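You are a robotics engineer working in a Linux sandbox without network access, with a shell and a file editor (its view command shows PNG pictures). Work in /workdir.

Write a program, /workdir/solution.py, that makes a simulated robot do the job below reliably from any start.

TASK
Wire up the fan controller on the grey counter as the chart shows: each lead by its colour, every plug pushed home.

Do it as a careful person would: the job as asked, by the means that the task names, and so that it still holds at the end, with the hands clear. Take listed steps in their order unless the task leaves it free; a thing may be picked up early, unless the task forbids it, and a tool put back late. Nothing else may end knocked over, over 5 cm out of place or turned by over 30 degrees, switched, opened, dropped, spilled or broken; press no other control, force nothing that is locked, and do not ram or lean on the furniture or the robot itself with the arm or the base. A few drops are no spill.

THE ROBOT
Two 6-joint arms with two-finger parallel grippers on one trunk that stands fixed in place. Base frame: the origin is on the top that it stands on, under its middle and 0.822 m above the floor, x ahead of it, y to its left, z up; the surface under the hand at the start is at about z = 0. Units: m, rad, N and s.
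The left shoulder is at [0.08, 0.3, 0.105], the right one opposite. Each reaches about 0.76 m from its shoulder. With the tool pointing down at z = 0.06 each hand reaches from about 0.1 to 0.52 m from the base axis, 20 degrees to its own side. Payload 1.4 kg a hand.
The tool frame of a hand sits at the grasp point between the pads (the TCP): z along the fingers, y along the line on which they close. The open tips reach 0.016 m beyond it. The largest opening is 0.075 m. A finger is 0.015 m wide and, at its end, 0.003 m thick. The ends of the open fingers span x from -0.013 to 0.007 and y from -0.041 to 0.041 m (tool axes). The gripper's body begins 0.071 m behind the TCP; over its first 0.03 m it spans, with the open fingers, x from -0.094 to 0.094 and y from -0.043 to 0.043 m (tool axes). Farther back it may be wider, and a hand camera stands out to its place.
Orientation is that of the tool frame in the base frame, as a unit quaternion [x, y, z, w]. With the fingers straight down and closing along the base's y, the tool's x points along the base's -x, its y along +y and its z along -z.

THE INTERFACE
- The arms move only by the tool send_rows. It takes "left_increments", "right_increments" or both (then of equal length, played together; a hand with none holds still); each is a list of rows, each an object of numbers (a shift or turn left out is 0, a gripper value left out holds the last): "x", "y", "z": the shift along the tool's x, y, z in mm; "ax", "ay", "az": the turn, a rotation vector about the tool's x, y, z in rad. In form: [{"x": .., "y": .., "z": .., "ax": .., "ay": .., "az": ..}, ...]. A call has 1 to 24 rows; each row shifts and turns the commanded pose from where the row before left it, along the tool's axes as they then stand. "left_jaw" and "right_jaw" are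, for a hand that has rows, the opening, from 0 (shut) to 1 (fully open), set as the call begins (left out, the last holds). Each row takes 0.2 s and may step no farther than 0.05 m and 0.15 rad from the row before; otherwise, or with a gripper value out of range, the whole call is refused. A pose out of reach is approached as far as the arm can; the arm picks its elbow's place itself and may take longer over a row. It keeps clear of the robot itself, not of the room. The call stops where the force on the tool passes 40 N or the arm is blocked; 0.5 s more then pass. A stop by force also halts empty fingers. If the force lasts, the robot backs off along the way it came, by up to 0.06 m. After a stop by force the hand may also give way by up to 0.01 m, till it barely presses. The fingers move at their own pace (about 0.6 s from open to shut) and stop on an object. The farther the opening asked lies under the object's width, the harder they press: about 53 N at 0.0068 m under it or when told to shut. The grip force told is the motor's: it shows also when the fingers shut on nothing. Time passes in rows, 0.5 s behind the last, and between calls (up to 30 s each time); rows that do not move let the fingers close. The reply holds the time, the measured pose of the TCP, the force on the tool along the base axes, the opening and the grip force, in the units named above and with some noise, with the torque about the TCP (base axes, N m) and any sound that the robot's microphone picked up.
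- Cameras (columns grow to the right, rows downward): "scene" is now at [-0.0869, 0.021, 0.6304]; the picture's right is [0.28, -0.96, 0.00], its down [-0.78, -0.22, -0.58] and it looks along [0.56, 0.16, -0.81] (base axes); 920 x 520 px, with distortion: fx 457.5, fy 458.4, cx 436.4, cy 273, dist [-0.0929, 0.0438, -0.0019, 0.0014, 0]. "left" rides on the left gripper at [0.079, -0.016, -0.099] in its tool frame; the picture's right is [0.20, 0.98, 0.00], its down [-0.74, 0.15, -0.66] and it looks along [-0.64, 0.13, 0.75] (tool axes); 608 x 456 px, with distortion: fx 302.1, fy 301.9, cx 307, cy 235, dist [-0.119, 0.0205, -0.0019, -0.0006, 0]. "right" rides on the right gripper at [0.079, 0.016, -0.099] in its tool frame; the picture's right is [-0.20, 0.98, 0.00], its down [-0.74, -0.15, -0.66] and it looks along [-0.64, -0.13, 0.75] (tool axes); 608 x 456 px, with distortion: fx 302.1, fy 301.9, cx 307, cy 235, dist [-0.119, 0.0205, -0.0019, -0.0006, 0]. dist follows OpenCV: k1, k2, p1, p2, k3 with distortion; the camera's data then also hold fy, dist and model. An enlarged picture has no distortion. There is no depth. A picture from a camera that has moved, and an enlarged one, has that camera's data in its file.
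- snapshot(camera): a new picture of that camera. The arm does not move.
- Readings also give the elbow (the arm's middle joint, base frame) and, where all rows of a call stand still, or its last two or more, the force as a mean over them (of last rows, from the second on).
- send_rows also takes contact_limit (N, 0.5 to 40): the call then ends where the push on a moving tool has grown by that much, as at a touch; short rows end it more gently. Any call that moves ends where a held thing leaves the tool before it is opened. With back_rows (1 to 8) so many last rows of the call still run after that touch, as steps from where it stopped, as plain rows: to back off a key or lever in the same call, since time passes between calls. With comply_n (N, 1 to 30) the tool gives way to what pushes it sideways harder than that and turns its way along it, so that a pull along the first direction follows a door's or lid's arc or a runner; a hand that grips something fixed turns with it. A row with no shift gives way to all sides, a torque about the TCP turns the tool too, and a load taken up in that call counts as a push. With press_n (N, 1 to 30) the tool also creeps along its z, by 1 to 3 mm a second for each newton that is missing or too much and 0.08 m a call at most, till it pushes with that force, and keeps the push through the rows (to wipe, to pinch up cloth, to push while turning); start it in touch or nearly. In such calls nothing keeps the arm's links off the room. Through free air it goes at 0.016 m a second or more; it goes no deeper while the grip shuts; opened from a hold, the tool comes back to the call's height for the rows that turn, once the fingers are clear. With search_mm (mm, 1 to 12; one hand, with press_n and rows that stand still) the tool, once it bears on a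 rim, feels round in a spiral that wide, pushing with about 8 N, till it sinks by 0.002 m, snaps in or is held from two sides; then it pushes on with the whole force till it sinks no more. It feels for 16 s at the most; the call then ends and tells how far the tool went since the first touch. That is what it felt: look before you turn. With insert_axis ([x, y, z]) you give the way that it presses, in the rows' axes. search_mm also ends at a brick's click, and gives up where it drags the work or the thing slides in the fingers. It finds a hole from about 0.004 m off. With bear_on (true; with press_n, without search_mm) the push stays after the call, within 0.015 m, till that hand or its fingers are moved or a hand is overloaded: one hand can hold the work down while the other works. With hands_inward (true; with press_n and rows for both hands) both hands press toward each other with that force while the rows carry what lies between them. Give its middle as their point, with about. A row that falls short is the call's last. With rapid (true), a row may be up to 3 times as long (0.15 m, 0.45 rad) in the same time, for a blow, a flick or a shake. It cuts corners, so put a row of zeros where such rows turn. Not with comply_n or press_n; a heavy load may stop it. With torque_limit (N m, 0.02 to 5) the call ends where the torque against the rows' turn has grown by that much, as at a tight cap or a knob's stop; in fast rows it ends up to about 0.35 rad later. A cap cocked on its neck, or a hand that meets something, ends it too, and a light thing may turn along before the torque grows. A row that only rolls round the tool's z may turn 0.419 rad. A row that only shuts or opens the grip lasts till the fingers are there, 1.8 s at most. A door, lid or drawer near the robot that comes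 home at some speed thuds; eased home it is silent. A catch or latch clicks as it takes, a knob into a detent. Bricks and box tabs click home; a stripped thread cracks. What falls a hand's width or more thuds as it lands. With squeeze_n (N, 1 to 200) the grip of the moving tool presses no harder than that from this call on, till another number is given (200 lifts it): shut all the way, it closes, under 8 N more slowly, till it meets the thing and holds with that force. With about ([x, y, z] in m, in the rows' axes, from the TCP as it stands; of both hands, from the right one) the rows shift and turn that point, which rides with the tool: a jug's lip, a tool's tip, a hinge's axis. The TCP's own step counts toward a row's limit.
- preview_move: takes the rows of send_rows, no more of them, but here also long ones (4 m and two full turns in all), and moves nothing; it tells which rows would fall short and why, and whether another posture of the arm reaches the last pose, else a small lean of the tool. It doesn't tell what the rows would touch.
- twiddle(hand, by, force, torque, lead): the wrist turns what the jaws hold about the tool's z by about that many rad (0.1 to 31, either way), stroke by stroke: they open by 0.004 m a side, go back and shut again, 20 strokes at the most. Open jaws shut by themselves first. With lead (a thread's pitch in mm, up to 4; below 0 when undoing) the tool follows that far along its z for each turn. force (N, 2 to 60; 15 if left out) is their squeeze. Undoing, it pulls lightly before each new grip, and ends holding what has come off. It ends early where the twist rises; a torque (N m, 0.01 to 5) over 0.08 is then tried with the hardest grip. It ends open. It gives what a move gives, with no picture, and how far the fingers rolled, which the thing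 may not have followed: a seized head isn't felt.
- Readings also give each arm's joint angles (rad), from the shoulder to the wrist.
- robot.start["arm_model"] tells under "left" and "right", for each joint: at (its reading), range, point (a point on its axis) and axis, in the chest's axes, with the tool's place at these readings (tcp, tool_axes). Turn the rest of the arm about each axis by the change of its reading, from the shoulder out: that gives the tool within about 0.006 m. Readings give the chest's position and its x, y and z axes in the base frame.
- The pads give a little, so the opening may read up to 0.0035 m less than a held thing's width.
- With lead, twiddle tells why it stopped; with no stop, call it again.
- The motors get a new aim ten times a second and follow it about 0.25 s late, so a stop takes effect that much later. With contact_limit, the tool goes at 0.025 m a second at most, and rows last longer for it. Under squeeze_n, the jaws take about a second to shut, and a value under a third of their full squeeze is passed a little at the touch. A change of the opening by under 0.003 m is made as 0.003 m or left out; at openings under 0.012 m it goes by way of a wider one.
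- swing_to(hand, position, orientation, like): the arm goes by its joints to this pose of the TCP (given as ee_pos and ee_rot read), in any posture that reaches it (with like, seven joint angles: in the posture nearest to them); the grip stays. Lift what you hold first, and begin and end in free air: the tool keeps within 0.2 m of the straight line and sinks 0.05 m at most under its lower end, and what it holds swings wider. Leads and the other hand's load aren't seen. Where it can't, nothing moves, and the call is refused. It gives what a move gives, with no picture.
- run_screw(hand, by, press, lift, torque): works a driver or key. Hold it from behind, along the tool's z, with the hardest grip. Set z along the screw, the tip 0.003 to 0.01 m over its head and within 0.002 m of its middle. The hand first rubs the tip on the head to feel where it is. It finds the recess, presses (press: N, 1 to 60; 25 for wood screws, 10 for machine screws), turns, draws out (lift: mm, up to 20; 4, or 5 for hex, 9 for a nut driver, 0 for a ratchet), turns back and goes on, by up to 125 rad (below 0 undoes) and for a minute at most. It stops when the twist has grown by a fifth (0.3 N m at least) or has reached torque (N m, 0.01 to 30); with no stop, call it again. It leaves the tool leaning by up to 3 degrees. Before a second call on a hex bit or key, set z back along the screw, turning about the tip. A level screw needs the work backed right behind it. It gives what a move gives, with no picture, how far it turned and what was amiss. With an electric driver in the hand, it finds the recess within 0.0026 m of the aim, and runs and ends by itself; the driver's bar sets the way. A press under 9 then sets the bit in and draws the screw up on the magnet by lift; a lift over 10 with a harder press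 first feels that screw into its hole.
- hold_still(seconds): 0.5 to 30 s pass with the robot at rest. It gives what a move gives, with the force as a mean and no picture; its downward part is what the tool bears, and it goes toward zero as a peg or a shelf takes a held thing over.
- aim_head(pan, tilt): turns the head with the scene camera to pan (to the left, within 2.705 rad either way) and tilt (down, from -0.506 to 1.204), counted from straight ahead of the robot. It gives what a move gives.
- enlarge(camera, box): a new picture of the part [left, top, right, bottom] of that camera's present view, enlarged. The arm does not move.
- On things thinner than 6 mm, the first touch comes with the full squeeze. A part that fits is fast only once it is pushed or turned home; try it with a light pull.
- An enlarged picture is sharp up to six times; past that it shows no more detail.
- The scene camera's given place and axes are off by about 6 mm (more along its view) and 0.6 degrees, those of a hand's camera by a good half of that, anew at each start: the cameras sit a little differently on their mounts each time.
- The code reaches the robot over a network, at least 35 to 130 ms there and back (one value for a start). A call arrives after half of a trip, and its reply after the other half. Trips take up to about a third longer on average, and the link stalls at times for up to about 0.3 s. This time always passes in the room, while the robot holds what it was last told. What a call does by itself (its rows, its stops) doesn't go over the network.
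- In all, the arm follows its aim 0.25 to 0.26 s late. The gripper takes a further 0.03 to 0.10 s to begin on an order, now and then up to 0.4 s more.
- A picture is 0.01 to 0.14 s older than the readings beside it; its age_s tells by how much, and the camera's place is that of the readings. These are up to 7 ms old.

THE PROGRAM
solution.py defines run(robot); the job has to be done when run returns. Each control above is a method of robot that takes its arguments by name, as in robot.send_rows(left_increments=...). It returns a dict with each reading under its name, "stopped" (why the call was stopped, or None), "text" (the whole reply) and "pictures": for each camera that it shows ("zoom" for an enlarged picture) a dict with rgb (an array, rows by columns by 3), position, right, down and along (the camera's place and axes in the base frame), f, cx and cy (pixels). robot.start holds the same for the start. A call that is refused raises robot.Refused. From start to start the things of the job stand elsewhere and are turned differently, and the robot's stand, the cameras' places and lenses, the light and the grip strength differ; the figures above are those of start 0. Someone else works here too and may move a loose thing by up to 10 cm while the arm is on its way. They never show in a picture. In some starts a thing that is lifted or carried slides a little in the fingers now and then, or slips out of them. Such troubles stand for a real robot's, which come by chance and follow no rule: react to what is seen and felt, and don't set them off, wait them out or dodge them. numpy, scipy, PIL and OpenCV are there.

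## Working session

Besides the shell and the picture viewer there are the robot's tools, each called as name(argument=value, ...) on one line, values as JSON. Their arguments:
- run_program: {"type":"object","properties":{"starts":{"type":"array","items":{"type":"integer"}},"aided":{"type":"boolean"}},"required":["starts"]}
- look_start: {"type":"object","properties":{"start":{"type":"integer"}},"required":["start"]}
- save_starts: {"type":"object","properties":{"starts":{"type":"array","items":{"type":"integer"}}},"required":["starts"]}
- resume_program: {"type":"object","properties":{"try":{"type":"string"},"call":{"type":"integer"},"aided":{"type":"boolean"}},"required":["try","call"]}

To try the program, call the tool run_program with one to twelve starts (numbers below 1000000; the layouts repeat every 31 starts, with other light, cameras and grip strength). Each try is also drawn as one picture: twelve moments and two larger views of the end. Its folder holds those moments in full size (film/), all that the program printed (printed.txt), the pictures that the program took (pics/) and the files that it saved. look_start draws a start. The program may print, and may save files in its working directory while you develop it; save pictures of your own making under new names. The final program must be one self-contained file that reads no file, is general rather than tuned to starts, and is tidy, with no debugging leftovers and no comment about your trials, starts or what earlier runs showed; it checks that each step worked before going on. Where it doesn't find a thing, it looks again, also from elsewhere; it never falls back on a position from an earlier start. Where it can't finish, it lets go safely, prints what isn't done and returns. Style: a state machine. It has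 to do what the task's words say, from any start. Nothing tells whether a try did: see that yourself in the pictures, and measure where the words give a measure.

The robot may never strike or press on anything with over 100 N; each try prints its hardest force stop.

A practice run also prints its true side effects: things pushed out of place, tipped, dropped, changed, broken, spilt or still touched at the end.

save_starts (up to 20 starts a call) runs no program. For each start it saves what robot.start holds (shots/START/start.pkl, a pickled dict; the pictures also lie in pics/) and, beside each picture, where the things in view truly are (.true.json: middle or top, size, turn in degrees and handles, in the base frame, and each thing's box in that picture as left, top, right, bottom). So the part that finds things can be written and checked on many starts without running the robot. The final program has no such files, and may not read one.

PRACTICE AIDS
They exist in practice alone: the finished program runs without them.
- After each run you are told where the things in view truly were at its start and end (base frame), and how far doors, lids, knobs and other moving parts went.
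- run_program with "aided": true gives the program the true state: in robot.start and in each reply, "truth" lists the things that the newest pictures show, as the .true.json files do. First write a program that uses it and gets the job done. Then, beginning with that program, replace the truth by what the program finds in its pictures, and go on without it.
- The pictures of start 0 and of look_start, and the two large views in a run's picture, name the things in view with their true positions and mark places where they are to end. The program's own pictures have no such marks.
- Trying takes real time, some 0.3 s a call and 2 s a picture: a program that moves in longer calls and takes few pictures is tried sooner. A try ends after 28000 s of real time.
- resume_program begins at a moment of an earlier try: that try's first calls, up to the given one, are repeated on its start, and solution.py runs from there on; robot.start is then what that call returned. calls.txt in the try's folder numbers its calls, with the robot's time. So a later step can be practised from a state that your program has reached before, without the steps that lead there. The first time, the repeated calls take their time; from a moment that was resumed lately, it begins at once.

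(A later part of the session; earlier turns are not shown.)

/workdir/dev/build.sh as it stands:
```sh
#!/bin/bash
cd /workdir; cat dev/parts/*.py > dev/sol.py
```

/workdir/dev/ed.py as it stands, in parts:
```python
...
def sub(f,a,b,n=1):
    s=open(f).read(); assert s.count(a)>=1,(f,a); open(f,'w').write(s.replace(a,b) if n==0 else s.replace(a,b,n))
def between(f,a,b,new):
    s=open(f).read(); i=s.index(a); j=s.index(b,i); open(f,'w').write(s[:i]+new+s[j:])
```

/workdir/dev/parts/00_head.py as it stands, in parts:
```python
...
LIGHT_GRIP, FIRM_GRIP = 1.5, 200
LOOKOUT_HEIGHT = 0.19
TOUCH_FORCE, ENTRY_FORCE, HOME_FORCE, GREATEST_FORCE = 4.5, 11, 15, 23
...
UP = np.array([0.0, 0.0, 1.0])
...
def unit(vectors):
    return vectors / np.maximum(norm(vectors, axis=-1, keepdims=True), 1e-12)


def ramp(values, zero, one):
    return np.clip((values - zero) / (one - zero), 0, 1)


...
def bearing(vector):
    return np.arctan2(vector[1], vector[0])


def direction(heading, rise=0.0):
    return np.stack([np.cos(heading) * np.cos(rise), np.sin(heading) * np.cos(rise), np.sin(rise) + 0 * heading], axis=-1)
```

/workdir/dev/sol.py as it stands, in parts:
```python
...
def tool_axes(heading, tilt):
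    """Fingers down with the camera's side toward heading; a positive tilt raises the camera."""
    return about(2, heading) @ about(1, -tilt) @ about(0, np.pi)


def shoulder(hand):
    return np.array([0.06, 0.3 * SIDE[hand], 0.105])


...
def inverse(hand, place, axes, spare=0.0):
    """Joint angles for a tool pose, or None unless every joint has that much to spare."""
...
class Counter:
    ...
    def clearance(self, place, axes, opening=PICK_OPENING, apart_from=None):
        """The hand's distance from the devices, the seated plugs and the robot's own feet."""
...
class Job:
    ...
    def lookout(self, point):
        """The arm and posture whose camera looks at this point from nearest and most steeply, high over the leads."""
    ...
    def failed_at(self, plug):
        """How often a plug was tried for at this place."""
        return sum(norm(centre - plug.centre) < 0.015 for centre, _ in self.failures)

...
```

```bash
cd /workdir && cat dev/parts/50_job.py
```

```text
# --------------------------------------------------------------------------- the job

class Held:
    """A plug in the fingers (tool frame)."""

    def __init__(self, colour, pose, score):
        self.pose, self.score, self.reach, self.angle = pose, score, pose[0], pose[3]
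        (self.front,), (self.axis,) = held_pose(pose[None])
        self.length = self.reach + PIN_LENGTH[colour]
        self.tip = self.front + PIN_LENGTH[colour] * self.axis

    def standoff(self, lean):
        """How far the pinch is from a wall that the plug leans on: by its tip, its front or its side."""
        return max(along * np.sin(lean) + radius
                   for along, radius in ((self.length, 0.0018), (self.reach, CORNER_RADIUS), (0.014, CORNER_RADIUS)))


@dataclass
class Plan:
    """How a plug is to be taken, and where to lay it down if it cannot go straight to its socket."""
    cost: float
    plug: Plug
    grip: Grip
    rest: Plug = None


class Job:
    """The state machine: each state is a method that returns the next one."""

    def __init__(self, robot):
        self.robot = robot
        self.arms = {hand: Arm(robot, hand) for hand in SIDE}
        self.counter = Counter(robot)
        self.attempts = dict.fromkeys(PIN_LENGTH, 0)
        self.colour = self.socket = self.other_end = None
        self.plan = self.arm = self.held = self.ring = self.ring_radius = self.level = self.stroke = None
        self.seating, self.failures = {}, []
        self.turnings = self.approaches = self.jams = 0

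    def run(self):
        state = self.prepare
        while state:
            try:
                state = state()
            except (Setback, self.robot.Refused) as trouble:
                print(f"{self.colour} lead, {self.socket}: {trouble}")
                state = self.recover

    # ---- moving about

    def travel(self, place, axes, **options):
        """Takes the working arm to a pose, clear of everything that stands on the way."""
        arm = self.arm
        way = self.counter.route(arm.hand, arm.posture, arm.solve(place, axes))
        if not arm.follow(way[1:] if arm.parked else way, **options):
            raise Setback("the arm was stopped on its way")

    def park(self, arm):
        """Takes an arm out of the scene camera's sight."""
        if not arm.parked:
            arm.parked = arm.follow([at_height(arm.hand, arm.posture, max(arm.place[2], 0.24)), PARK[arm.hand]], step=0.045)

    def use(self, arm):
        """Makes this the working arm, with the other one out of its way."""
        for other in self.arms.values():
            if other is not arm:
                self.park(other)
        self.arm = arm

    # ---- planning

    def awkwardness(self, plug, grip):
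        """What it costs to work at a plug with this grip; infinite where the hand cannot get there."""
        place, axes = plug.grasp(grip)
        if any(inverse(grip.hand, place + shift, axes, 0.07) is None for shift in (0, 0.04 * UP, -0.06 * axes[:, 2])):
            return np.inf
        room = self.counter.clearance(place + 0.002 * UP, axes)
        if room < -0.008:
            return np.inf
        return 70 * max(0.004 - room, 0) + 0.2 * abs(grip.roll) + self.counter.intrusion(place, axes)

    def insertions(self, hand, tilts, margin):
        """Cost, heading and tilt of the ways for this arm to work at the present socket, the best first."""
        socket, options = self.counter.socket(self.socket), []
        home = bearing(shoulder(hand) - socket)
        for turn, tilt in product(np.linspace(-0.8, 0.8, 9), tilts):
            axes = tool_axes(home + turn, -tilt)
            place = socket + REACH * UP - axes @ PINCH
            room = min(self.counter.clearance(place + 0.01 * UP, axes), 0.02)
            if room > margin / 2 and inverse(hand, place + 0.02 * UP - margin * direction(home), axes, 0.1) is not None:
                intrusion = self.counter.intrusion(place, axes, self.socket)
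                options.append((0.01 * abs(turn) + 0.06 * tilt + 0.06 * intrusion - room, home + turn, tilt))
        return sorted(options)

    def least_angle(self, hand):
        """The least angle between fingers and plug with which this arm can work at the present socket."""
        return min(tilt for _, _, tilt in self.insertions(hand, INSERT_TILTS, 0.012))

    def wall(self, hand, angle):
        """The best case wall for turning a plug held at that angle: a point of its edge, the way in and the tool's tilt."""
        counter, options = self.counter, []
        socket = counter.socket(self.socket)
        tilts = np.linspace(np.clip(angle - GREATEST_LEAN, INSERT_TILTS[1], STEEPEST_TILT), STEEPEST_TILT, 4)
        if angle > STEEPEST_TILT + GREATEST_LEAN + 0.15:
            return None
        for (edge, normal), tilt, skew in product(counter.walls(), np.unique(tilts), (0, 0.3, -0.3)):
            inward = direction(bearing(normal) + skew)
            axes = tool_axes(bearing(inward), -tilt)
            start, end = (edge + 0.012 * UP + along * inward - axes @ PINCH for along in (-0.04, 0))
            tether = norm(edge - counter.socket(self.other_end)) if self.other_end in counter.seated else 0
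            if tether > TETHER or any(inverse(hand, place, axes, 0.08) is None for place in (start, start + 0.035 * UP, end)):
                continue
            room = min(counter.clearance(place + 0.01 * UP, axes, 0.012) for place in (start, end))
            if room > 0.004:
                detour = norm(edge - self.arms[hand].place) + 2 * norm(edge - socket)
                risk = (2 * abs(skew) + 0.3 * ramp(tether, TETHER - 0.07, TETHER) + ramp(room, 0.011, 0.004)
                        + counter.intrusion(end, axes) + 0.5 * counter.intrusion(end, axes, self.socket))
                options.append((detour + risk + 0.5 * tilt, edge, inward, tilt))
        return min(options, key=lambda option: option[0])[1:] if options else None

    def seating_grips(self):
        """The cost of each hand and angle of grip from which a plug can be brought into the present socket."""
        grips, socket = {}, self.counter.socket(self.socket)
        for hand in SIDE:
            if ways := self.insertions(hand, INSERT_TILTS, 0.012):
                crossing = ramp(self.counter.arch_distance(np.linspace(socket, shoulder(hand), 30)).min(), 0.045, 0.035)
                grips |= {(hand, angle): 5 * ways[0][0] + crossing + 0.3 * angle
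                          for angle in PICK_ANGLES if self.wall(hand, angle)}
        least = min(grips.values(), default=0)
        return {grip: 0.2 + cost - least for grip, cost in grips.items() if cost < least + 0.35}

    def spots(self):
        """Places on the open counter that the present lead can reach, and a measure of the clutter there."""
        counter = self.counter
        grid = lattice(np.arange(0.10, 0.50, 0.025), np.arange(-0.35, 0.58, 0.025), [0.006])
        blocks = np.vstack([CASES, TABS, BACKDROP])
        free = (block_distance(counter.to_panel(grid), blocks) > 0.035) & (block_distance(grid, ROBOT_FEET) > 0.04)
        free &= counter.in_sight(grid)
        if self.other_end in counter.seated:
            free &= norm(grid - counter.socket(self.other_end), axis=1) < TETHER - 0.08
        return grid[free], counter.clutter([colour for colour in PIN_LENGTH if colour != self.colour])

    def resting_poses(self, plug):
        """Places and directions for a plug to be laid down in, the cheapest first."""
        spots, clutter = self.spots()
        options = []
        for heading in np.radians(np.arange(0, 360, 15)):
            axis = direction(heading)
            crowding = np.max([ramp(clutter(spots + along * axis), 0.02, 0.008)
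                               for along in (0.02, 0, -0.02, -0.04)], axis=0)
            costs = norm(spots - plug.centre, axis=1) + 0.06 * abs(wrap(heading - plug.heading)) + 0.15 * crowding
            options += [(cost, Plug(spot, axis)) for cost, spot in zip(costs, spots)]
        return sorted(options, key=lambda option: option[0])

    def lay_plan(self, plug, grip, poses):
        """The cheapest way to lay a plug, held in this grip, where it can be taken for seating; None if there is none."""
        def ready(rest):
            return any(all(self.awkwardness(Plug(rest.centre, direction(rest.heading + turn)), Grip(hand, np.pi / 2 - angle)) < 0.05
                           for turn in (0, 0.3, -0.3)) for hand, angle in self.seating if 0.9 < angle < 1.2)

        return next((Plan(0.8 + cost, plug, grip, rest) for cost, rest in poses
                     if self.awkwardness(rest, replace(grip, roll=0)) < 0.05 and ready(rest)), None)

    def plans(self, plug):
        """Ways to get this plug into a hand that can seat it; what has failed at this place costs more."""
        def effort(grip):
            return self.awkwardness(plug, grip) + sum(
                0.15 + 0.25 * (grip.hand == other.hand and grip.flipped == other.flipped) + 0.3 * (grip == other)
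                for centre, other in self.failures if norm(centre - plug.centre) < 0.015)

        found = [Plan(cost + effort(grip := Grip(hand, tilt, roll)), plug, grip)
                 for (hand, angle), cost in self.seating.items() for roll in PICK_ROLLS
                 if abs(tilt := np.pi / 2 - plug.dip - angle) < 0.6]
        if all(plan.cost > 0.9 for plan in found):
            poses = self.resting_poses(plug)
            for hand, flipped in product(SIDE, (False, True)):
                grip = min((Grip(hand, tilt, roll, flipped) for tilt in np.radians([0, 15, -15, 30, -30])
                            for roll in PICK_ROLLS), key=effort)
                if effort(grip) < np.inf and (plan := self.lay_plan(plug, grip, poses)):
                    found.append(replace(plan, cost=plan.cost + effort(grip)))
        return [plan for plan in found if plan.cost < np.inf]

    def lookout(self, point):
        """The arm and posture whose camera looks at this point from nearest and most steeply, high over the leads."""
        options = []
        for arm, turn, tilt, back in product(self.arms.values(), np.linspace(-1.6, 1.6, 5), (0.5, 0.2, -0.1, -0.4),
                                             np.arange(0, 0.5, 0.04)):
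            home = bearing(shoulder(arm.hand) - point)
            place, axes = point + back * direction(home) + LOOKOUT_HEIGHT * UP, tool_axes(home + turn, tilt)
            sight = point - place - axes @ arm.lens.origin
            if (joints := inverse(arm.hand, place, axes, 0.05)) is not None and self.counter.clearance(place, axes) > 0.03:
                aside = arm.lens.axes[:2] @ axes.T @ unit(sight) + [0, 0.2]
                options.append((norm(sight[:2]) + abs(sight[0]) + 0.3 * norm(aside), arm, joints))
        return min(options, key=lambda option: option[0])[1:]

    def failed_at(self, plug):
        """How often a plug was tried for at this place."""
        return sum(norm(centre - plug.centre) < 0.015 for centre, _ in self.failures)

    def choose(self, plugs):
        """Decides which of these plugs to take, and how; the state that takes it, or None."""
        plans = [plan for plug in plugs for plan in self.plans(plug)]
        if not plans:
            return None
        self.plan = min(plans, key=lambda plan: plan.cost - 6 * min(plan.plug.score, 0.8))
        self.use(self.arms[self.plan.grip.hand])
        self.held, self.turnings = None, 0
        return self.pick

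    # ---- looking with the hand camera

    def sight_plug(self, expected, width, reach, turn, depth_doubt):
        """The loose plug within reach of the expected one."""
        view = self.arm.look_at(expected.centre, width)
        return Plug(*fit_loose_plug(view, view.colour_map(self.colour, self.arm.grey, True), self.colour,
                                    expected.centre, expected.axis, reach, turn, depth_doubt))

    def sight_held(self, usual, doubt, width=180):
        """Fits the plug in the fingers in a close picture, which it returns."""
        arm = self.arm
        if not arm.holds_plug():
            raise Setback("the plug has left the fingers")
        view = arm.look(held_pose(usual[None] - [0.004, 0, 0, 0, 0, 0])[0][0], width)
        mask = view.colour_map(self.colour, arm.grey, True)
        fit = fit_held_plug(view, mask, self.colour, usual, doubt)
        if fit[1] < (self.held.score - 0.12 if self.held else 0.8):
            other = fit_held_plug(view, mask, self.colour, usual, DOUBT_SLIPPED)
            fit = other if other[1] > fit[1] + 0.1 else fit
        self.held = Held(self.colour, *fit)
        if self.held.score < 0.5:
            raise Setback("the plug is not properly in the fingers")
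        return view

    def sight_socket(self, doubt, width=180):
        """Fits the held plug and the socket's ring in one picture; the ring's face also tells the true vertical."""
        view = self.sight_held(self.held.pose, DOUBT_FIRM, width)
        arm, held = self.arm, self.held
        hidden = np.zeros(view.rgb.shape[:2], np.uint8)
        corners = np.hstack(ridge_points(view, held.front[None], held.axis[None], held.pose[5:], (0, BODY)))[0]
        cv2.fillConvexPoly(hidden, cv2.convexHull(corners.astype(np.int32)), 1)
        ring, up, score = fit_ring(arm.in_base(view, self.axes), self.ring, self.ring_radius, doubt,
                                   cv2.dilate(hidden, np.ones((7, 7))) > 0)
        if score < 0.3:
            raise Setback("the socket is not seen under the plug")
        righting = turn_between(up, UP)
        self.ring, self.level = arm.place + righting @ (ring - arm.place), righting @ self.level

    def gauge_ring(self):
        """Corrects the ring's distance from the camera while the pin's tip rests on it."""
        scale = np.clip(1 + self.depth / (self.camera - self.ring)[2], 0.95, 1.05)
        self.ring, self.ring_radius = self.camera + scale * (self.ring - self.camera), scale * self.ring_radius

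    @property
    def axes(self):
        """The tool's true axes."""
        return self.level @ self.arm.axes

    @property
    def camera(self):
        return self.arm.place + self.axes @ self.arm.lens.origin

    @property
    def to_hole(self):
        """The way from the pin's tip to the middle of the socket's face."""
        return self.ring - self.arm.place - self.axes @ self.held.tip

    @property
    def depth(self):
        return self.to_hole[2]

    @property
    def miss(self):
        return norm(self.to_hole[:2])

    @property
    def sunk(self):
        """How deep the pin looks to be in the hole and how far beside it, whatever their distances from the camera."""
        axis, sight = self.axes @ self.held.axis, self.ring - self.camera
        along, _, aside = np.linalg.solve(np.column_stack([axis, sight, unit(np.cross(axis, sight))]), self.to_hole)
        return -along, abs(aside)

    @property
    def way_in(self):
        """Straight down; after a jam a little to and fro in the one direction that the camera judges less well."""
        return unit(0.07 * (0, 0, 1, -1)[self.jams % 4] * direction(bearing(self.axes[:, 0])) - UP)

    @property
    def lean(self):
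        """How far the pin points from its way in."""
        return norm(self.axes @ self.held.axis - self.way_in)

    # ---- states

    def prepare(self):
        for arm in self.arms.values():
            arm.calibrate()
            self.park(arm)
        for pan, tilt in ((0.28, 0.98), (0.2, 0.9), (0.36, 1.04)):
            self.counter.aim(pan, tilt)
            if self.counter.find_devices():
                return self.survey
        print("Not done: the controller and its devices were not found.")
        return None

    def survey(self):
        """Sees which plugs are in their sockets, chooses the next empty one and finds a plug for it."""
        counter = self.counter
        for arm in self.arms.values():
            self.park(arm)
        counter.photograph()
        for name in [name for name in counter.seated if not counter.still_seated(name)]:
            print(f"The plug in {name} has come out.")
            del counter.seated[name]
        empty = [(colour, socket, other) for colour, *ends in WIRING for socket, other in (ends, ends[::-1])
                 if socket not in counter.seated and self.attempts[colour] < 20]
        if not empty:
            return self.finish
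        self.colour, self.socket, self.other_end = min(empty, key=lambda entry: self.attempts[entry[0]] // 14)
        self.attempts[self.colour] += 1
        self.seating = self.seating_grips()
        plugs = counter.loose_plugs(self.colour, counter.view, counter.colour_map(self.colour), counter.grey)
        return self.choose([plug for plug in plugs if self.failed_at(plug) < 4]) or self.search

    def search(self):
        """Looks for the plug with the hand cameras, from above and behind the cases."""
        counter = self.counter
        stations = counter.to_base([(0.11, 0.17, 0), (0.11, 0, 0), (0.11, -0.24, 0), (-0.1, 0.22, 0), (-0.1, -0.15, 0)])
        for station in sorted(stations, key=lambda station: norm(station - counter.socket(self.socket))):
            arm, posture = self.lookout(station)
            self.use(arm)
            if not arm.follow([at_height(arm.hand, arm.posture, LOOKOUT_HEIGHT + 0.02), posture]):
                raise Setback("the arm was stopped on its way")
            view = arm.look_round()
            grey = arm.grey * np.median(view.rgb) / arm.grey.mean()
            if state := self.choose(counter.loose_plugs(self.colour, view, view.colour_map(self.colour, grey), grey)):
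                return state
        self.attempts[self.colour] += 3
        raise Setback("no plug is seen where a hand can take it")

    def pick(self):
        """Comes down over the plug in steps, looking each time, and takes it near its rear end."""
        arm, planned, grip = self.arm, self.plan.plug, self.plan.grip
        plug = Plug(arm.own_place(planned.centre), planned.axis)
        place, axes = plug.grasp(grip)
        self.travel(place - 0.06 * axes[:, 2], axes, opening=PICK_OPENING)
        plug = self.sight_plug(plug, 400, 0.05, 0.9, 0.005)
        if plug.score > 0.63 and plug.axis @ planned.axis < 0.95 and planned.score < 1:
            if state := self.choose([Plug(plug.centre + planned.centre - arm.own_place(planned.centre), plug.axis)]):
                return state
        self.failures.append((planned.centre, grip))
        for height in (0.022, 0.012):
            if plug.score < 0.63:
                raise Setback("the plug is not where it was")
            place, axes = plug.grasp(grip)
            above = arm.told[0] + (place - arm.place) * [1, 1, 0], axes @ arm.axes.T @ arm.told[1]
            if not arm.play([above, (above[0] + (place[2] + height - arm.place[2]) * UP, above[1])], 0.012):
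                raise Setback("the hand cannot get to the plug")
            if height > 0.02:
                plug = self.sight_plug(plug, 220, 0.016, 0.4, 0.004)
        for _ in range(3):
            arm.shift(place - arm.place - 0.003 * UP, step=0.004, rest=1)
            seen = self.sight_plug(plug, 200, 0.01, 0.3, 0.002)
            plug = seen if seen.score > 0.6 else plug
            place, axes = plug.grasp(grip)
            error = place - arm.place
            if (abs(error @ plug.axis) < 0.003 and norm(error[:2]) < 0.005 and error[2] > -0.004
                    and abs(axes[:, 1] @ arm.axes[:, 0]) < 0.2):
                break
            if error[2] < -0.004:
                arm.grip(2 * PICK_OPENING)  # wipes aside what lies under a finger
            arm.shift(0.014 * UP)
            arm.shift((place - arm.place) * [1, 1, 0], about(2, wrap(bearing(axes[:, 1]) - bearing(arm.axes[:, 1]))),
                      opening=PICK_OPENING, rest=1)
        arm.grip(0, squeeze_n=FIRM_GRIP)
        if not arm.holds_plug():
            raise Setback("the fingers missed the plug")
        if norm(offset := plug.centre - planned.centre) < 0.03:
            arm.offsets.append((planned.centre, offset))
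        arm.shift(0.04 * UP, step=0.01)
        if self.plan.rest:
            return self.lay_down
        self.sight_held(np.array([REACH - 0.001, -0.004, 0, np.pi / 2 - grip.tilt - plug.dip, 0, 0]), DOUBT_TAKEN)
        return self.stand

    def lay_down(self):
        """Puts the plug where a hand can take it for seating."""
        arm, plan = self.arm, self.plan
        place, axes = plan.rest.grasp(replace(plan.grip, roll=0))
        place = arm.own_place(place)
        self.travel(place + 0.04 * UP, axes)
        hanging = max((axes @ (PINCH - self.held.tip))[2] - 0.003, 0) if self.held else 0
        arm.shift(place + (0.002 + hanging) * UP - arm.place, step=0.008, rest=1)
        arm.grip(PICK_OPENING)
        arm.shift(0.05 * UP, step=0.01)
        return self.survey

    def stand(self):
        """Leads the plug against a case's wall in a light grip, which swings it upright in the fingers."""
        arm, held = self.arm, self.held
        if not (0.011 < held.reach < 0.029 and abs(held.pose[1] + 0.003) < 0.010):
            raise Setback("the plug sits badly in the fingers")
        least = self.least_angle(arm.hand)
        if held.angle < min(least + 0.35, STEEPEST_TILT + 0.1):
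            return self.carry
        self.turnings += 1
        wall = self.wall(arm.hand, held.angle)
        if self.turnings > 4 or not wall:
            raise Setback("the plug cannot be stood up in the fingers")
        edge, inward, tilt = wall
        angle, axes = max(least + 0.12, tilt - 0.35), tool_axes(bearing(inward), -tilt)
        place = arm.own_place(edge) + 0.011 * UP - axes @ PINCH - (held.standoff(held.angle - tilt) + 0.016) * inward
        self.travel(place + 0.035 * UP, axes)
        arm.shift(-0.035 * UP, rest=1)
        for _ in range(5):
            before = arm.place
            arm.shift(0.008 * inward, step=0.004, rest=1)
            if (arm.place - before) @ inward < 0.004:
                break
        goal = (arm.place + arm.axes @ PINCH) @ inward + held.standoff(held.angle - tilt) - held.standoff(angle - tilt) + 0.002
        arm.grip(0, squeeze_n=LIGHT_GRIP)
        for rise in (0.003, 0, 0, 0, 0):
            missing = goal - (arm.place + arm.axes @ PINCH) @ inward
            if missing < 0.0008:
                break
            arm.shift(min(missing, 0.016) * inward + rise * UP, step=0.003, rest=2)
        arm.grip(0, squeeze_n=FIRM_GRIP)
        clear = arm.place - 0.008 * inward
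        arm.play([(clear, axes), (clear + 0.035 * UP, axes)], 0.01)
        self.sight_held(held.pose + [0.002, -0.002, 0, angle + 0.14 - held.angle, 0, 0], DOUBT_TAKEN)
        return self.stand

    def carry(self):
        """Brings the plug over its socket."""
        arm, socket = self.arm, self.counter.socket(self.socket)
        self.ring, self.ring_radius, self.level = arm.own_place(socket), RING_RADIUS, np.eye(3)
        self.approaches = self.jams = 0
        ways = self.insertions(arm.hand, [self.held.angle], 0)
        if not ways:
            raise Setback("the socket is out of reach with this grip")
        axes = tool_axes(ways[0][1], -self.held.angle)
        self.travel(self.ring + 0.03 * UP - axes @ self.held.tip, axes)
        arm.settle(-0.012 * UP)
        self.sight_socket(RING_SOUGHT, 330)
        self.sight_held(self.held.pose, DOUBT_TAKEN / 2)
        arm.offsets.append((socket, self.ring - socket))
        return self.aim

    def aim(self):
        """Brings the pin's tip over the hole and sets the plug straight; corrections shrink where the arm overshoots."""
        arm, gain, last = self.arm, 1.0, np.zeros(3)
        self.approaches += 1
        if self.approaches > 10:
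            raise Setback("the plug does not go in")
        for count in range(8):
            straight = self.lean < 0.025 + 0.004 * count
            if count and straight and self.miss < 0.0007 + 0.0001 * count and -0.007 < self.depth < -0.001:
                break
            turn = np.eye(3) if straight else turn_between(self.axes @ self.held.axis, self.way_in)
            error = self.to_hole + 0.004 * UP
            if error @ last < -0.3 * (last @ last):
                gain = max(0.6 * gain, 0.4)
            swing = (np.eye(3) - turn) @ self.axes @ self.held.tip
            arm.settle(gain * error + swing, turn)
            self.sight_socket(RING_KNOWN if count or self.approaches > 1 else RING_NEARED)
            last = error
        return self.enter

    def enter(self):
        """Lowers the pin into the hole; one that rests on the rim looks sunk too, but sinks no deeper under a push."""
        stroke = self.stroke = Stroke(self.arm, self.held.tip, -self.depth)
        stroke.advance(5, TOUCH_FORCE)
        self.sight_socket(RING_KNOWN)
        before, aside = self.sunk
        if before > -0.001 and aside < 0.0013:
            stroke.advance(4, max(ENTRY_FORCE, stroke.force + 3))
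            self.sight_socket(RING_KNOWN)
            sunk, aside = self.sunk
            if aside < 0.0015 and sunk > np.clip(before + 0.001, 0.002, 0.005):
                return self.push
        if stroke.touched and self.lean < 0.1:
            self.gauge_ring()
        return self.withdraw

    def push(self):
        """Pushes the plug home: till it has snapped in and stands firm, with its body down on the ring."""
        stroke, length = self.stroke, PIN_LENGTH[self.colour]
        for _ in range(5):
            firm = stroke.advance(3, GREATEST_FORCE)
            self.sight_socket(RING_KNOWN)
            sunk, aside = self.sunk
            if firm and aside < 0.002 and sunk > length - (0.002 if stroke.snapped else 0.0008):
                self.counter.seated[self.socket] = self.colour
                return self.release
            if firm or self.lean > 0.14:
                break
        self.jams += 1
        return self.withdraw

    def withdraw(self):
        """Lifts the pin off the socket; after a jam, high enough for a fresh look at the whole plug."""
        arm, stroke = self.arm, self.stroke
        jammed = self.sunk[0] > 0.004 or self.lean > 0.1
        for rise in (0.014, 0.024) if jammed else (0.001, 0.008, 0.014):
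            arm.play([(stroke.start + rise * UP, stroke.axes)], 0.003, rest=2)
            self.sight_socket(RING_KNOWN, 260 if jammed else 180)
            if self.depth < -0.002:
                break
        if jammed:
            self.sight_held(self.held.pose, DOUBT_TAKEN)
        if self.held.angle < INSERT_TILTS[0] - 0.15:
            raise Setback("the plug has folded in the fingers")
        return self.aim if self.held.angle < STEEPEST_TILT + 0.12 else self.stand

    def release(self):
        arm = self.arm
        self.stroke.ease()
        arm.grip(PICK_OPENING)
        arm.shift(-0.08 * arm.axes[:, 2], step=0.01, contact_limit=5)
        return self.survey

    def recover(self):
        """Lifts the hand clear; a plug that it still holds goes back on the open counter."""
        arm, plan = self.arm, self.plan
        if not arm or arm.parked:
            return self.survey
        if arm.holds_plug() and not plan.rest:
            arm.grip(0, squeeze_n=FIRM_GRIP)
            arm.shift(0.04 * UP, step=0.005)
            here = Plug(arm.place * [1, 1, 0], direction(bearing(arm.axes[:, 0])))
            self.plan = self.lay_plan(here, Grip(arm.hand, 0.55), self.resting_poses(here))
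            if self.plan:
                return self.lay_down
        arm.grip(PICK_OPENING, squeeze_n=FIRM_GRIP)
        arm.shift(0.04 * UP, step=0.01)
        return self.survey

    def finish(self):
        for arm in self.arms.values():
            self.park(arm)
        missing = [socket for socket in SOCKETS if socket not in self.counter.seated]
        print("Not done: no plug is home in " + ", ".join(missing) if missing else "All twelve plugs are home.")
        return None


def run(robot):
    Job(robot).run()
```

```bash
cd /workdir && sed -n '/^def stitch/,/^def fit_hand_camera/p' dev/parts/20_vision.py; cat dev/dbg.py; cat /tmp/t11.py; cat solution.py; cat dev/l.sh
```

```text
def stitch(views):
    """One view from several overlapping enlargements of the same camera, brought to the first one's exposure."""
    focal = views[0].focal
    low = np.min([-view.centre / view.focal for view in views], axis=0)
    high = np.max([(np.array(view.rgb.shape[1::-1]) - view.centre) / view.focal for view in views], axis=0)
    width, height = ((high - low) * focal).astype(int)
    rgb = np.zeros((height, width, 3), np.float32)
    for view in views:
        scale = focal / view.focal
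        placing = np.column_stack([scale * np.eye(2), -low * focal - scale * view.centre])
        part = cv2.warpAffine(view.rgb + 1, placing, (width, height), borderValue=(np.nan,) * 3)
        inside = np.isfinite(part[..., 0])
        shared = inside & (rgb[..., 0] > 0)
        rgb[inside] = part[inside] * (np.median(rgb[shared] / part[shared], axis=0) if shared.any() else 1)
    return View(rgb, views[0].origin, views[0].axes, focal, -low * focal)


def sample(image, pixels):
    """The image's values at any array of pixels."""
    count = pixels.size // 2
    rows = np.zeros((-(-count // 1024), 1024, 2), np.float32)
    rows.reshape(-1, 2)[:count] = pixels.reshape(-1, 2)
    values = cv2.remap(image, rows, None, cv2.INTER_LINEAR).reshape(-1, *image.shape[2:])
    return values[:count].reshape(pixels.shape[:-1] + image.shape[2:])


def widen(edges, sigma):
    """An edge map whose edges are felt from farther off."""
    return cv2.GaussianBlur(edges, (0, 0), sigma) * np.hypot(1, sigma / 1.2) if sigma else edges


def edge_support(edges, starts, ends, count):
    """Mean edge strength along image segments, counting only edges that run along them."""
    steps = (np.arange(count)[:, None] + 0.5) / count
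    tensor = sample(edges, starts[..., None, :] + (ends - starts)[..., None, :] * steps).mean(axis=-2)
    dx, dy = np.moveaxis(unit(ends - starts), -1, 0)
    return tensor[..., 0] * dy * dy - 2 * tensor[..., 1] * dx * dy + tensor[..., 2] * dx * dx


def climb(score, start, spread, rounds=10, count=160):
    """Cross-entropy search for the parameters with the highest score."""
    random = np.random.default_rng(1)
    best = mean = np.array(start, float)
    spread = np.array(spread, float)
    shape, top = np.eye(len(mean)), -np.inf
    for _ in range(rounds):
        steps = random.standard_normal((count, len(mean))) @ np.linalg.cholesky(shape).T
        trials = np.vstack([best, mean, mean + steps * spread])
        scores = score(trials)
        order = np.argsort(-scores)[:count // 7]
        best, top = trials[order[0]], scores[order[0]]
        offsets = (trials[order] - mean) / spread
        shape = 0.25 * shape + 0.75 * offsets.T @ offsets / len(order) + 1e-10 * np.eye(len(mean))
        mean = trials[order].mean(axis=0)
    return best, top


# --------------------------------------------------------------------------- plugs in pictures

def facing_frame(view, centres, axes):
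    """Unit vectors across a plug: one sideways in the picture, one toward the camera."""
    side = unit(np.cross(axes, view.origin - centres))
    return side, np.cross(side, axes)


def outline_score(view, mask, centres, axes, gap):
    """How well plug bodies (axes point to the pin) fill a colour map, with gap metres of play."""
    side, toward = facing_frame(view, centres, axes)
    slant = np.sum(axes * unit(view.origin - centres), axis=1)[:, None]
    stretch = 1 / np.sqrt(np.maximum(1 - slant ** 2, 0.15))
    along, cap = np.linspace(-1, 1, 6) * (BODY / 2 - 0.002), np.array([-0.7, 0, 0.7])

    def colour(lengthwise, across, depth=0.0):
        lengthwise, across, depth = (np.broadcast_to(part, np.broadcast(lengthwise, across, depth, slant).shape)
                                     for part in (lengthwise, across, depth))
        points = (centres[:, None] + lengthwise[..., None] * axes[:, None]
                  + across[..., None] * side[:, None] + depth[..., None] * toward[:, None])
        return sample(mask, view.project(points)).mean(axis=1)

    def end(sign, shift):
        bulge = -sign * np.sign(slant) * np.sqrt(1 - cap ** 2) * RADIUS
        return sign * (BODY / 2 + shift * stretch), cap * RADIUS, bulge

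    flanks = [colour(along, sign * (RADIUS - gap)) - colour(along, sign * (RADIUS + gap)) for sign in (1, -1)]
    front = colour(*end(1, -gap)) - colour(*end(1, gap))
    shoulders = colour(*end(-1, -gap)) - sum(colour(-BODY / 2 - (gap + 0.002) * stretch, sign * (RADIUS + 0.0003))
                                             for sign in (1, -1)) / 2
    tail = colour(-BODY / 2 - np.array([0.004, 0.008, 0.012, 0.016]), 0.0)
    nose = colour(BODY / 2 + RADIUS * abs(slant) * stretch + np.array([0.004, 0.008]), 0.0)
    return (1.5 * sum(flanks) + 1.5 * front + shoulders + 1.5 * tail + colour(along, 0.0) - 0.7 * nose) / 8


def find_plugs(view, mask, resting_place, depth_doubt=0.002):
    """All plug-shaped parts of a colour map, best first, as (score, centre, axis).

    resting_place(pixel) tells where a plug seen at that pixel would lie.
    """
    thickness = cv2.distanceTransform((mask > 0.4).astype(np.uint8), cv2.DIST_L2, 5)
    smooth = cv2.GaussianBlur(thickness, (0, 0), 1.5)
    rows, columns = np.nonzero((smooth >= cv2.dilate(smooth, np.ones((5, 5), np.uint8))) & (thickness > 2))
    seeds = []
    for index in np.argsort(-thickness[rows, columns]):
        place = resting_place(np.array([columns[index], rows[index]]))
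        if place is None or not 0.0031 < thickness[rows[index], columns[index]] / view.scale(place) < 0.011:
            continue
        if len(seeds) < 40 and all(norm(place - other) > 0.009 for other in seeds):
            seeds.append(place)
    heading, rise, shift = (grid.ravel() for grid in np.meshgrid(
        np.radians(np.arange(0, 360, 10)), [0, -0.6, -1.1], np.linspace(-0.009, 0.009, 7)))
    found = []
    for seed in seeds:
        axes = direction(heading, rise)
        centres = seed + shift[:, None] * axes
        scores = outline_score(view, mask, centres, axes, 0.002) + 0.05 * rise
        best = scores.argmax()
        if scores[best] < 0.45:
            continue
        basis = np.vstack([view.axes[:2], unit(seed - view.origin)])

        def score(trials, gap):
            return (outline_score(view, mask, centres[best] + trials[:, :3] @ basis, direction(*trials[:, 3:].T), gap)
                    - 0.01 * (trials[:, 2] / depth_doubt) ** 2 - 0.08 * abs(trials[:, 4]))

        pose = [0, 0, 0, heading[best], rise[best]]
        pose, _ = climb(lambda t: score(t, 0.0014), pose, [0.002, 0.002, depth_doubt, 0.12, 0.2], 6, 100)
        value = score(pose[None], 0.0018)[0]
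        pose, _ = climb(lambda t: score(t, 0.0007), pose, [0.0007, 0.0007, depth_doubt / 2, 0.04, 0.1], 6, 100)
        found.append((value, centres[best] + pose[:3] @ basis, direction(*pose[3:])))
    found.sort(key=lambda plug: -plug[0])
    distinct = []
    for plug in found:
        if all(norm(view.project(plug[1]) - view.project(other[1])) > 0.0095 * view.scale(plug[1])
               for other in distinct):
            distinct.append(plug)
    return distinct


def fit_hand_camera(views):
"""dev-only tracing: wraps sol's functions, writes log.txt and overlay jpgs into the run folder."""
import time; T0=time.time()
import sys,os,pickle,functools,traceback; sys.path.insert(0,'/workdir/dev')
import numpy as np, cv2, sol
from sol import *
np.set_printoptions(precision=1,suppress=True,linewidth=200)
class G: n=0; calls=0; t=0; job=None; log=None; truth=None; state=''; shots=True; stop=None
def L(*a): print('%4d %4.0f %4.0f'%(G.calls,G.t,time.time()-T0),*a,file=G.log,flush=True)
def mm(v): return np.round(np.asarray(v)*1000,1)
def bgr(V): return np.ascontiguousarray(np.clip(V.rgb,0,255)[:,:,::-1].astype(np.uint8))
def save(im,tag):
    G.n+=1; os.makedirs('dbg',exist_ok=True); cv2.imwrite('dbg/%04d_%s.jpg'%(G.calls,tag),im,[1,88])
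def ln(im,a,b,c=(255,0,255)): cv2.line(im,tuple((a*16).astype(int)),tuple((b*16).astype(int)),c,1,cv2.LINE_AA,4)
class Proxy:
    def __init__(s,r): s._r=r; s.start=r.start; s.Refused=r.Refused
    def __getattr__(s,k):
        f=getattr(s._r,k)
        def g(**a):
            rep=f(**a); G.calls+=1; G.t=rep.get('time',G.t)
            if 'truth' in rep: G.truth=rep['truth']
            if k in('send_rows','swing_to'):
                h=a.get('hand') or ('left' if 'left_increments' in a else 'right')
                ex=[l[:110] for l in rep['text'].split('\n') if not l.startswith(('left_','right_','chest','head pan','time','left joints','right joints'))]
                o={x:(round(v,3) if isinstance(v,float) else v) for x,v in a.items() if not x.endswith('ments') and x not in('hand','position','orientation','like')}
                L('     .',k[:5],h[0],len(a.get(h+'_increments',[])),o or '','p',mm(rep[h+'_ee_pos']),'F',np.array(rep[h+'_wrist_force']),'w',mm(rep[h+'_gripper_width']),ex or '')
            return rep
        return g
def hook(obj,name,after):
    f=getattr(obj,name)
    @functools.wraps(f)
    def g(*a,**k):
        r=f(*a,**k); after(r,*a,**k); return r
    setattr(obj,name,g)
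def desc(p): return (round(float(p.score),2),mm(p.centre).round().astype(int).tolist(),int(np.degrees(p.heading)),int(np.degrees(p.dip)))
def arrow(im,view,p):
    u=view.project([p.centre-p.axis*BODY/2,p.centre+p.axis*BODY/2]).astype(int); cv2.arrowedLine(im,tuple(u[0]),tuple(u[1]),(255,0,255),1,tipLength=0.2); cv2.putText(im,'%.2f'%p.score,tuple(u[1]+[15,0]),0,0.6,(255,0,255),2)
def a_loose(r,c,colour,view,*a,**k):
    im=bgr(view)
    for p in r[:4]: arrow(im,view,p)
    L('  plugs',colour,[desc(p) for p in r[:3]]); save(im,'scene')
def a_fit(r,view,mask,colour,*a,**k):
    if G.state in('survey','search'): return
    dump('loose',view,a,r); p=Plug(*r); im=bgr(view); arrow(im,view,p); L('  seen',desc(p),'rise %d'%np.degrees(np.arcsin(r[1][2])),'moved',mm(r[0]-a[0])); save(im,'find')
def dump(tag,view,*a):
    os.makedirs('fits',exist_ok=True); pickle.dump((cv2.imencode('.jpg',bgr(view),[1,96])[1],view.origin,view.axes,view.focal,view.centre,G.job.arm.grey,G.job.colour,a),open('fits/%04d_%s.pkl'%(G.calls,tag),'wb'))
def a_held(r,view,mask,colour,*a,**k):
    dump('held',view,a,r); p,s=r[:2]; im=bgr(view); fr,ax=held_pose(p[None])
    A,B=[c[0] for c in ridge_points(view,*held_pose(p[None]),p[5:],(0,BODY))]
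    for a,b in [*zip(A,B),*zip(A,A[1:]),*zip(B,B[1:])]: ln(im,a,b)
    cv2.circle(im,tuple(view.project(fr[0]+ax[0]*PIN_LENGTH[colour]).astype(int)),2,(0,255,0),-1)
    L('  held %.2f'%s,mm(p[:3]),np.degrees([*p[3:5],wrap(6*p[5])/6])); G.im=im; G.imcall=G.calls; save(im,'held')
def a_ring(r,view,guess,*a,**k):
    dump('ring',view,(guess,*a[:2]),r); c,n,s=r[:3]; im=G.im if G.imcall==G.calls else bgr(view); j=G.job
    for u in view.project(ring_points(c[None],n[None,:2]/n[2],a[0]))[0]: cv2.circle(im,tuple((u*16).astype(int)),14,(0,0,255),-1,cv2.LINE_AA,4)
    R=turn_between(n,UP); L('  ring %.2f'%s,'moved',mm(R@(c-j.arm.place)+j.arm.place-guess),'to_hole',mm(R@(c-j.arm.place-j.axes@j.held.tip)),'plug',np.degrees(-(R@j.axes@j.held.axis)[:2])); save(im,'held')
def a_sock(r,j,*a,**k):
    if G.state in('enter','push'): L('  sunk',mm(j.sunk),'F %.1f'%j.stroke.force,'travel',mm(j.stroke.travel),'snap'*j.stroke.snapped)
hook(Job,'sight_socket',a_sock)
def a_cal(r,views): L('  camera',mm(r[0]),round(r[1],2))
def a_panel(r,view): L('  panel',mm(r[0]),np.degrees(r[1]).round(1),round(r[2],2))
hook(Counter,'loose_plugs',a_loose); hook(sol,'fit_loose_plug',a_fit); hook(sol,'fit_held_plug',a_held); hook(sol,'fit_ring',a_ring); hook(sol,'fit_hand_camera',a_cal); hook(sol,'fit_panel',a_panel)
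class Stop(Exception): pass
def state(name):
    f=getattr(Job,name)
    @functools.wraps(f)
    def g(s):
        G.job=s; G.state=name
        if s.counter.origin is not None:
            snap(s,name)
            if G.stop and G.stop(s,name): raise Stop()
        L('==',name,s.colour,s.socket,s.arm.hand if s.arm else '',*(['at',mm(s.plan.plug.centre).round(),'cost %.2f tilt %d roll %d flip %d'%(s.plan.cost,np.degrees(s.plan.grip.tilt),np.degrees(s.plan.grip.roll),s.plan.grip.flipped),(mm(s.plan.rest.centre),int(np.degrees(s.plan.rest.heading))) if s.plan.rest else ''] if name=='pick' else []))
        try: r=f(s)
        except Exception as e:
            L('!!',type(e).__name__,e); raise
        finally:
            if G.shots and name in G.shots: save(bgr(View.of(s.robot.snapshot(camera='scene')['pictures']['scene'])),'after_'+name)
        return r
    setattr(Job,name,g)
for n in 'prepare survey pick lay_down carry back_off stand aim enter withdraw push release recover finish inspect nudge reseat search'.split():
    if hasattr(Job,n): state(n)
def snap(s,name):
    os.makedirs('st',exist_ok=True); c=s.counter
    if getattr(G,'viewid',None)!=id(c.view) and c.view is not None:
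        G.viewid=id(c.view); G.viewfile=os.path.abspath('st/view%d.pkl'%G.calls); v=c.view
        pickle.dump(((cv2.imencode('.jpg',bgr(v),[1,95])[1],v.origin,v.axes,v.focal,v.centre),{k:(np.packbits(v),v.shape) for k,v in c.fixed_colours.items()}),open(G.viewfile,'wb'))
    def lite(v): return View(np.zeros(v.rgb.shape[:2]+(0,),np.uint8),v.origin,v.axes,v.focal,v.centre) if isinstance(v,View) else v
    pickle.dump(dict(calls=G.calls,state=name,hand=s.arm.hand if s.arm else None,view=getattr(G,'viewfile',None),arms={h:{k:lite(v) for k,v in vars(a).items() if k!='robot'} for h,a in s.arms.items()},
        counter={k:lite(v) for k,v in vars(c).items() if k not in('robot','view','maps','fixed_colours')},
        job={k:v for k,v in vars(s).items() if k not in('arms','robot','counter','arm') and not callable(v)}),open('st/%d.pkl'%G.calls,'wb'))
def load_job(robot,resume=None,shots=(),stop=None):
    G.log=open('log.txt','w'); G.shots=shots; G.stop=stop; job=Job.__new__(Job); robot=Proxy(robot)
    if resume:
        run,n=resume; import glob; d=pickle.load(open(glob.glob('/workdir/runs/%s*/st/%d.pkl'%(run,n))[0],'rb')); G.calls=d['calls']
        robot.start=dict(robot.start); robot.start['pictures']=pickle.load(open('/workdir/shots/0/start.pkl','rb'))['pictures']
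    job.__init__(robot); G.job=job
    if resume:
        for h,a in job.arms.items(): vars(a).update(d['arms'][h])
        vars(job.counter).update(d['counter']); vars(job).update(d['job']); job.arm=job.arms.get(d.get('hand'))
        if d.get('view'):
            (j,*cam),fixed=pickle.load(open(d['view'],'rb')); job.counter.view=View(cv2.imdecode(j,1)[:,:,::-1].astype(np.float32),*cam)
        else: fixed=d.get('fixed',{})
        job.counter.fixed_colours={k:np.unpackbits(v)[:s[0]*s[1]].reshape(s)>0 for k,(v,s) in fixed.items()}
        job.prepare=getattr(job,d.get('state','survey'))
    return job
def main(robot,shots=(),stop=None,resume=None):
    job=load_job(robot,resume,shots,stop)
    try: job.run()
    except Stop: print('dev stop')
    except Exception: print(traceback.format_exc()[-1200:])
    print('calls',G.calls,'time',G.t)
def shot(job,tag,point=None,width=200):
    if point is None: V=View.of(job.robot.snapshot(camera='scene')['pictures']['scene'])
    else:
        u=job.counter.lens.project(point); V=enlarge(job.robot,'scene',[u[0]-width/2,u[1]-width*.375,u[0]+width/2,u[1]+width*.375])
    save(bgr(V),tag)
import sys; sys.path.insert(0,'/workdir/dev')
from fits import *
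class R: start=pickle.load(open('/workdir/shots/0/start.pkl','rb'))
j=Job(R); j.counter.axes=np.eye(3)
for o in [(0.338,0.13),(0.349,0.236),(0.287,0.13)]:
  j.counter.origin=np.array([*o,0])
  for x,y in [(0.11, 0.17), (0.11, 0), (0.11, -0.24), (-0.1, 0.22), (-0.1, -0.15)]:
    st=np.array([o[0]+x,o[1]+y,0]); a,q=j.lookout(st); p,ax=forward(a.hand,q); cam=p+ax@a.lens.origin
    print(o,(x,y),a.hand,np.round(q,1),'cam',np.round(cam-st,2),'px',a.lens.project((st-p)@ax).round())
import sys; sys.path.insert(0,'/workdir/dev')
import dbg
def run(robot): dbg.main(robot,shots=('release',),stop=lambda j,n:sum(j.attempts.values())>=22 and n=='survey')
#!/bin/sh
# usage: l.sh RUN from to [m]   (m: with move lines)
R=$(ls -d /workdir/runs/$1* | tail -1)
if [ "$4" = m ]; then awk -v a=$2 -v b=$3 '$1>=a && $1<=b' $R/log.txt | cut -c1-${W:-170}
elif [ "$4" = s ]; then awk -v a=$2 -v b=$3 '$1>=a && $1<=b' $R/log.txt | grep -E "==|!!|stopped" | cut -c1-${W:-150}
else awk -v a=$2 -v b=$3 '$1>=a && $1<=b' $R/log.txt | grep -v "^.\{15\}     \." | cut -c1-${W:-170}; fi
```

```bash
cd /workdir && python - <<'E'
import sys; sys.path.insert(0,'dev')
from ed import *
between(J,'    def lookout(self, point):','    def failed_at(self, plug):','''    def lookout(self, point):
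        """The arm and posture whose camera looks at this point from nearest and most steeply, high over the leads."""
        options = []
        for arm, turn, tilt, back in product(self.arms.values(), np.linspace(-1.6, 1.6, 9), (0.8, 0.5, 0.2, -0.1, -0.4, -0.7),
                                             np.arange(-0.08, 0.5, 0.04)):
            home = bearing(shoulder(arm.hand) - point)
            place, axes = point + back * direction(home) + LOOKOUT_HEIGHT * UP, tool_axes(home + turn, tilt)
            sight = point - place - axes @ arm.lens.origin
            if (joints := inverse(arm.hand, place, axes, 0.05)) is not None and self.counter.clearance(place, axes) > 0.03:
                aside = norm(arm.lens.axes[:2] @ axes.T @ unit(sight) + [0, 0.15])
                options.append((norm(sight[:2]) + abs(sight[0]) + 2 * max(aside - 0.2, 0), arm, joints))
        return min(options, key=lambda option: option[0])[1:]

''')
E
sh dev/build.sh; cat dev/ed.py; time python /tmp/t11.py
```

```text
H,K,V,A,W,J=['/workdir/dev/parts/'+n for n in ('00_head.py','10_kin.py','20_vision.py','30_arm.py','40_world.py','50_job.py')]; D='/workdir/dev/dbg.py'
def sub(f,a,b,n=1):
    s=open(f).read(); assert s.count(a)>=1,(f,a); open(f,'w').write(s.replace(a,b) if n==0 else s.replace(a,b,n))
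def between(f,a,b,new):
    s=open(f).read(); i=s.index(a); j=s.index(b,i); open(f,'w').write(s[:i]+new+s[j:])
(0.338, 0.13) (0.11, 0.17) left [ 0.  -0.2  1.7  1.2 -0.   0. ] cam [-0.23 -0.02  0.25] px [299. 117.]
(0.338, 0.13) (0.11, 0) right [ 0.8  0.7  0.7  1.4 -0.   0. ] cam [-0.17 -0.16  0.25] px [314. 118.]
(0.338, 0.13) (0.11, -0.24) left [-0.8  0.6  0.8  1.3 -0.  -0. ] cam [-0.17  0.16  0.25] px [299. 117.]
(0.338, 0.13) (-0.1, 0.22) right [ 1.3  0.5  0.9  1.3 -0.2 -0.4] cam [-0.07 -0.34  0.25] px [260. 187.]
(0.338, 0.13) (-0.1, -0.15) left [-1.  -0.4  1.9  1.3  0.2  0.4] cam [-0.1   0.25  0.25] px [348. 146.]
(0.349, 0.236) (0.11, 0.17) left [ 0.3 -0.1  1.7  1.2 -0.  -0. ] cam [-0.22 -0.07  0.25] px [299. 117.]
(0.349, 0.236) (0.11, 0) left [-0.2 -0.1  1.7  1.2 -0.  -0. ] cam [-0.23  0.02  0.25] px [299. 117.]
(0.349, 0.236) (0.11, -0.24) left [-0.7  0.3  1.3  1.2 -0.   0. ] cam [-0.19  0.13  0.25] px [299. 117.]
(0.349, 0.236) (-0.1, 0.22) left [ 0.7 -0.7  2.   1.4 -0.   0. ] cam [-0.17 -0.16  0.25] px [299. 117.]
(0.349, 0.236) (-0.1, -0.15) right [ 1.1 -0.2  1.7  1.2 -0.2 -0.4] cam [-0.09 -0.25  0.25] px [265. 147.]
(0.287, 0.13) (0.11, 0.17) left [ 0.  -0.4  1.9  1.2 -0.   0. ] cam [-0.23 -0.02  0.25] px [299. 117.]
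(0.287, 0.13) (0.11, 0) right [ 0.9  0.5  1.   1.3 -0.  -0. ] cam [-0.16 -0.17  0.25] px [314. 118.]
(0.287, 0.13) (0.11, -0.24) left [-0.9  0.2  1.3  1.2  0.2  0.4] cam [-0.15  0.23  0.25] px [348. 146.]
(0.287, 0.13) (-0.1, 0.22) right [ 1.4  0.5  1.   1.3 -0.2 -0.4] cam [-0.04 -0.35  0.25] px [260. 187.]
(0.287, 0.13) (-0.1, -0.15) right [ 1.1 -0.6  2.   1.4 -0.2 -0.4] cam [-0.09 -0.26  0.25] px [265. 147.]
real	0m2.076s
user	0m2.093s
sys	0m0.069s
```

```bash
cd /workdir && python - <<'E'
import sys; sys.path.insert(0,'dev')
from ed import *
between(J,'    def lookout(self, point):','    def failed_at(self, plug):','''    def lookout(self, point):
        """The arm and posture whose camera looks at this point from near and along the rows, high over the leads."""
        options = []
        for arm, turn, tilt, back, aside in product(self.arms.values(), np.linspace(-1.8, 1.8, 9), (0.9, 0.6, 0.2, -0.2, -0.6),
                                                    np.arange(-0.05, 0.4, 0.05), (-0.12, -0.06, 0, 0.06, 0.12)):
            place = point + [-back, aside, LOOKOUT_HEIGHT]
            axes = tool_axes(bearing(shoulder(arm.hand) - place) + turn, tilt)
            sight = point - place - axes @ arm.lens.origin
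            off_middle = norm(arm.lens.axes @ axes.T @ unit(sight) - [0, -0.15, 1])
            if off_middle < 0.35 and (joints := inverse(arm.hand, place, axes, 0.05)) is not None:
                crowding = ramp(self.counter.clearance(place, axes), 0.04, 0.02)
                options.append((norm(sight[:2]) + abs(sight[0]) + 0.2 * off_middle + crowding, arm, joints))
        return min(options, key=lambda option: option[0])[1:]

''')
sub(H,'LOOKOUT_HEIGHT = 0.19','LOOKOUT_HEIGHT = 0.18')
E
sh dev/build.sh; time python /tmp/t11.py
```

```text
(0.338, 0.13) (0.11, 0.17) left [ 0.4  0.3  1.5  1.5  0.6 -1.4] cam [-0.03 -0.    0.31] px [239. 188.]
(0.338, 0.13) (0.11, 0) left [ 0.1  0.3  1.4  1.5  0.6 -1.4] cam [-0.04  0.05  0.31] px [239. 141.]
(0.338, 0.13) (0.11, -0.24) right [ 0.   0.4  1.4  1.5 -0.6  1.4] cam [-0.03 -0.05  0.31] px [377. 144.]
(0.338, 0.13) (-0.1, 0.22) left [-0.  -0.3  1.9  1.5 -0.2 -0.8] cam [-0.05 -0.14  0.26] px [347. 110.]
(0.338, 0.13) (-0.1, -0.15) left [-0.7  0.4  1.4  1.5  0.6 -1.4] cam [ 0.   -0.02  0.31] px [286. 207.]
(0.349, 0.236) (0.11, 0.17) left [ 0.7  0.4  1.4  1.5  0.6 -1.4] cam [-0.03  0.    0.31] px [246. 175.]
(0.349, 0.236) (0.11, 0) left [ 0.2  0.3  1.4  1.5  0.6 -1.4] cam [-0.03 -0.01  0.31] px [236. 196.]
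(0.349, 0.236) (0.11, -0.24) left [-0.4  0.3  1.3  1.2  0.5  0.9] cam [-0.09  0.24  0.22] px [332.  90.]
(0.349, 0.236) (-0.1, 0.22) left [ 1.3  0.1  1.7  1.5  0.6 -1.3] cam [0.01 0.07 0.31] px [341. 189.]
(0.349, 0.236) (-0.1, -0.15) left [-0.4  0.1  1.7  1.5  0.6 -1.3] cam [ 0.01 -0.02  0.31] px [286. 207.]
(0.287, 0.13) (0.11, 0.17) left [-0.4  0.3  1.5  1.5 -0.6  1.4] cam [-0.01  0.01  0.31] px [286. 207.]
(0.287, 0.13) (0.11, 0) left [ 0.1  0.3  1.4  1.5  0.6 -1.4] cam [0.01 0.05 0.31] px [290. 146.]
(0.287, 0.13) (0.11, -0.24) right [ 0.   0.3  1.4  1.5 -0.6  1.4] cam [ 0.02 -0.05  0.31] px [326. 147.]Traceback (most recent call last):
  File "/tmp/t11.py", line 8, in <module>
    st=np.array([o[0]+x,o[1]+y,0]); a,q=j.lookout(st); p,ax=forward(a.hand,q); cam=p+ax@a.lens.origin
                                        ~~~~~~~~~^^^^
  File "/workdir/dev/sol.py", line 1217, in lookout
    return min(options, key=lambda option: option[0])[1:]
           ~~~^^^^^^^^^^^^^^^^^^^^^^^^^^^^^^^^^^^^^^^
ValueError: min() iterable argument is empty

real	0m2.209s
user	0m2.323s
sys	0m0.060s
```

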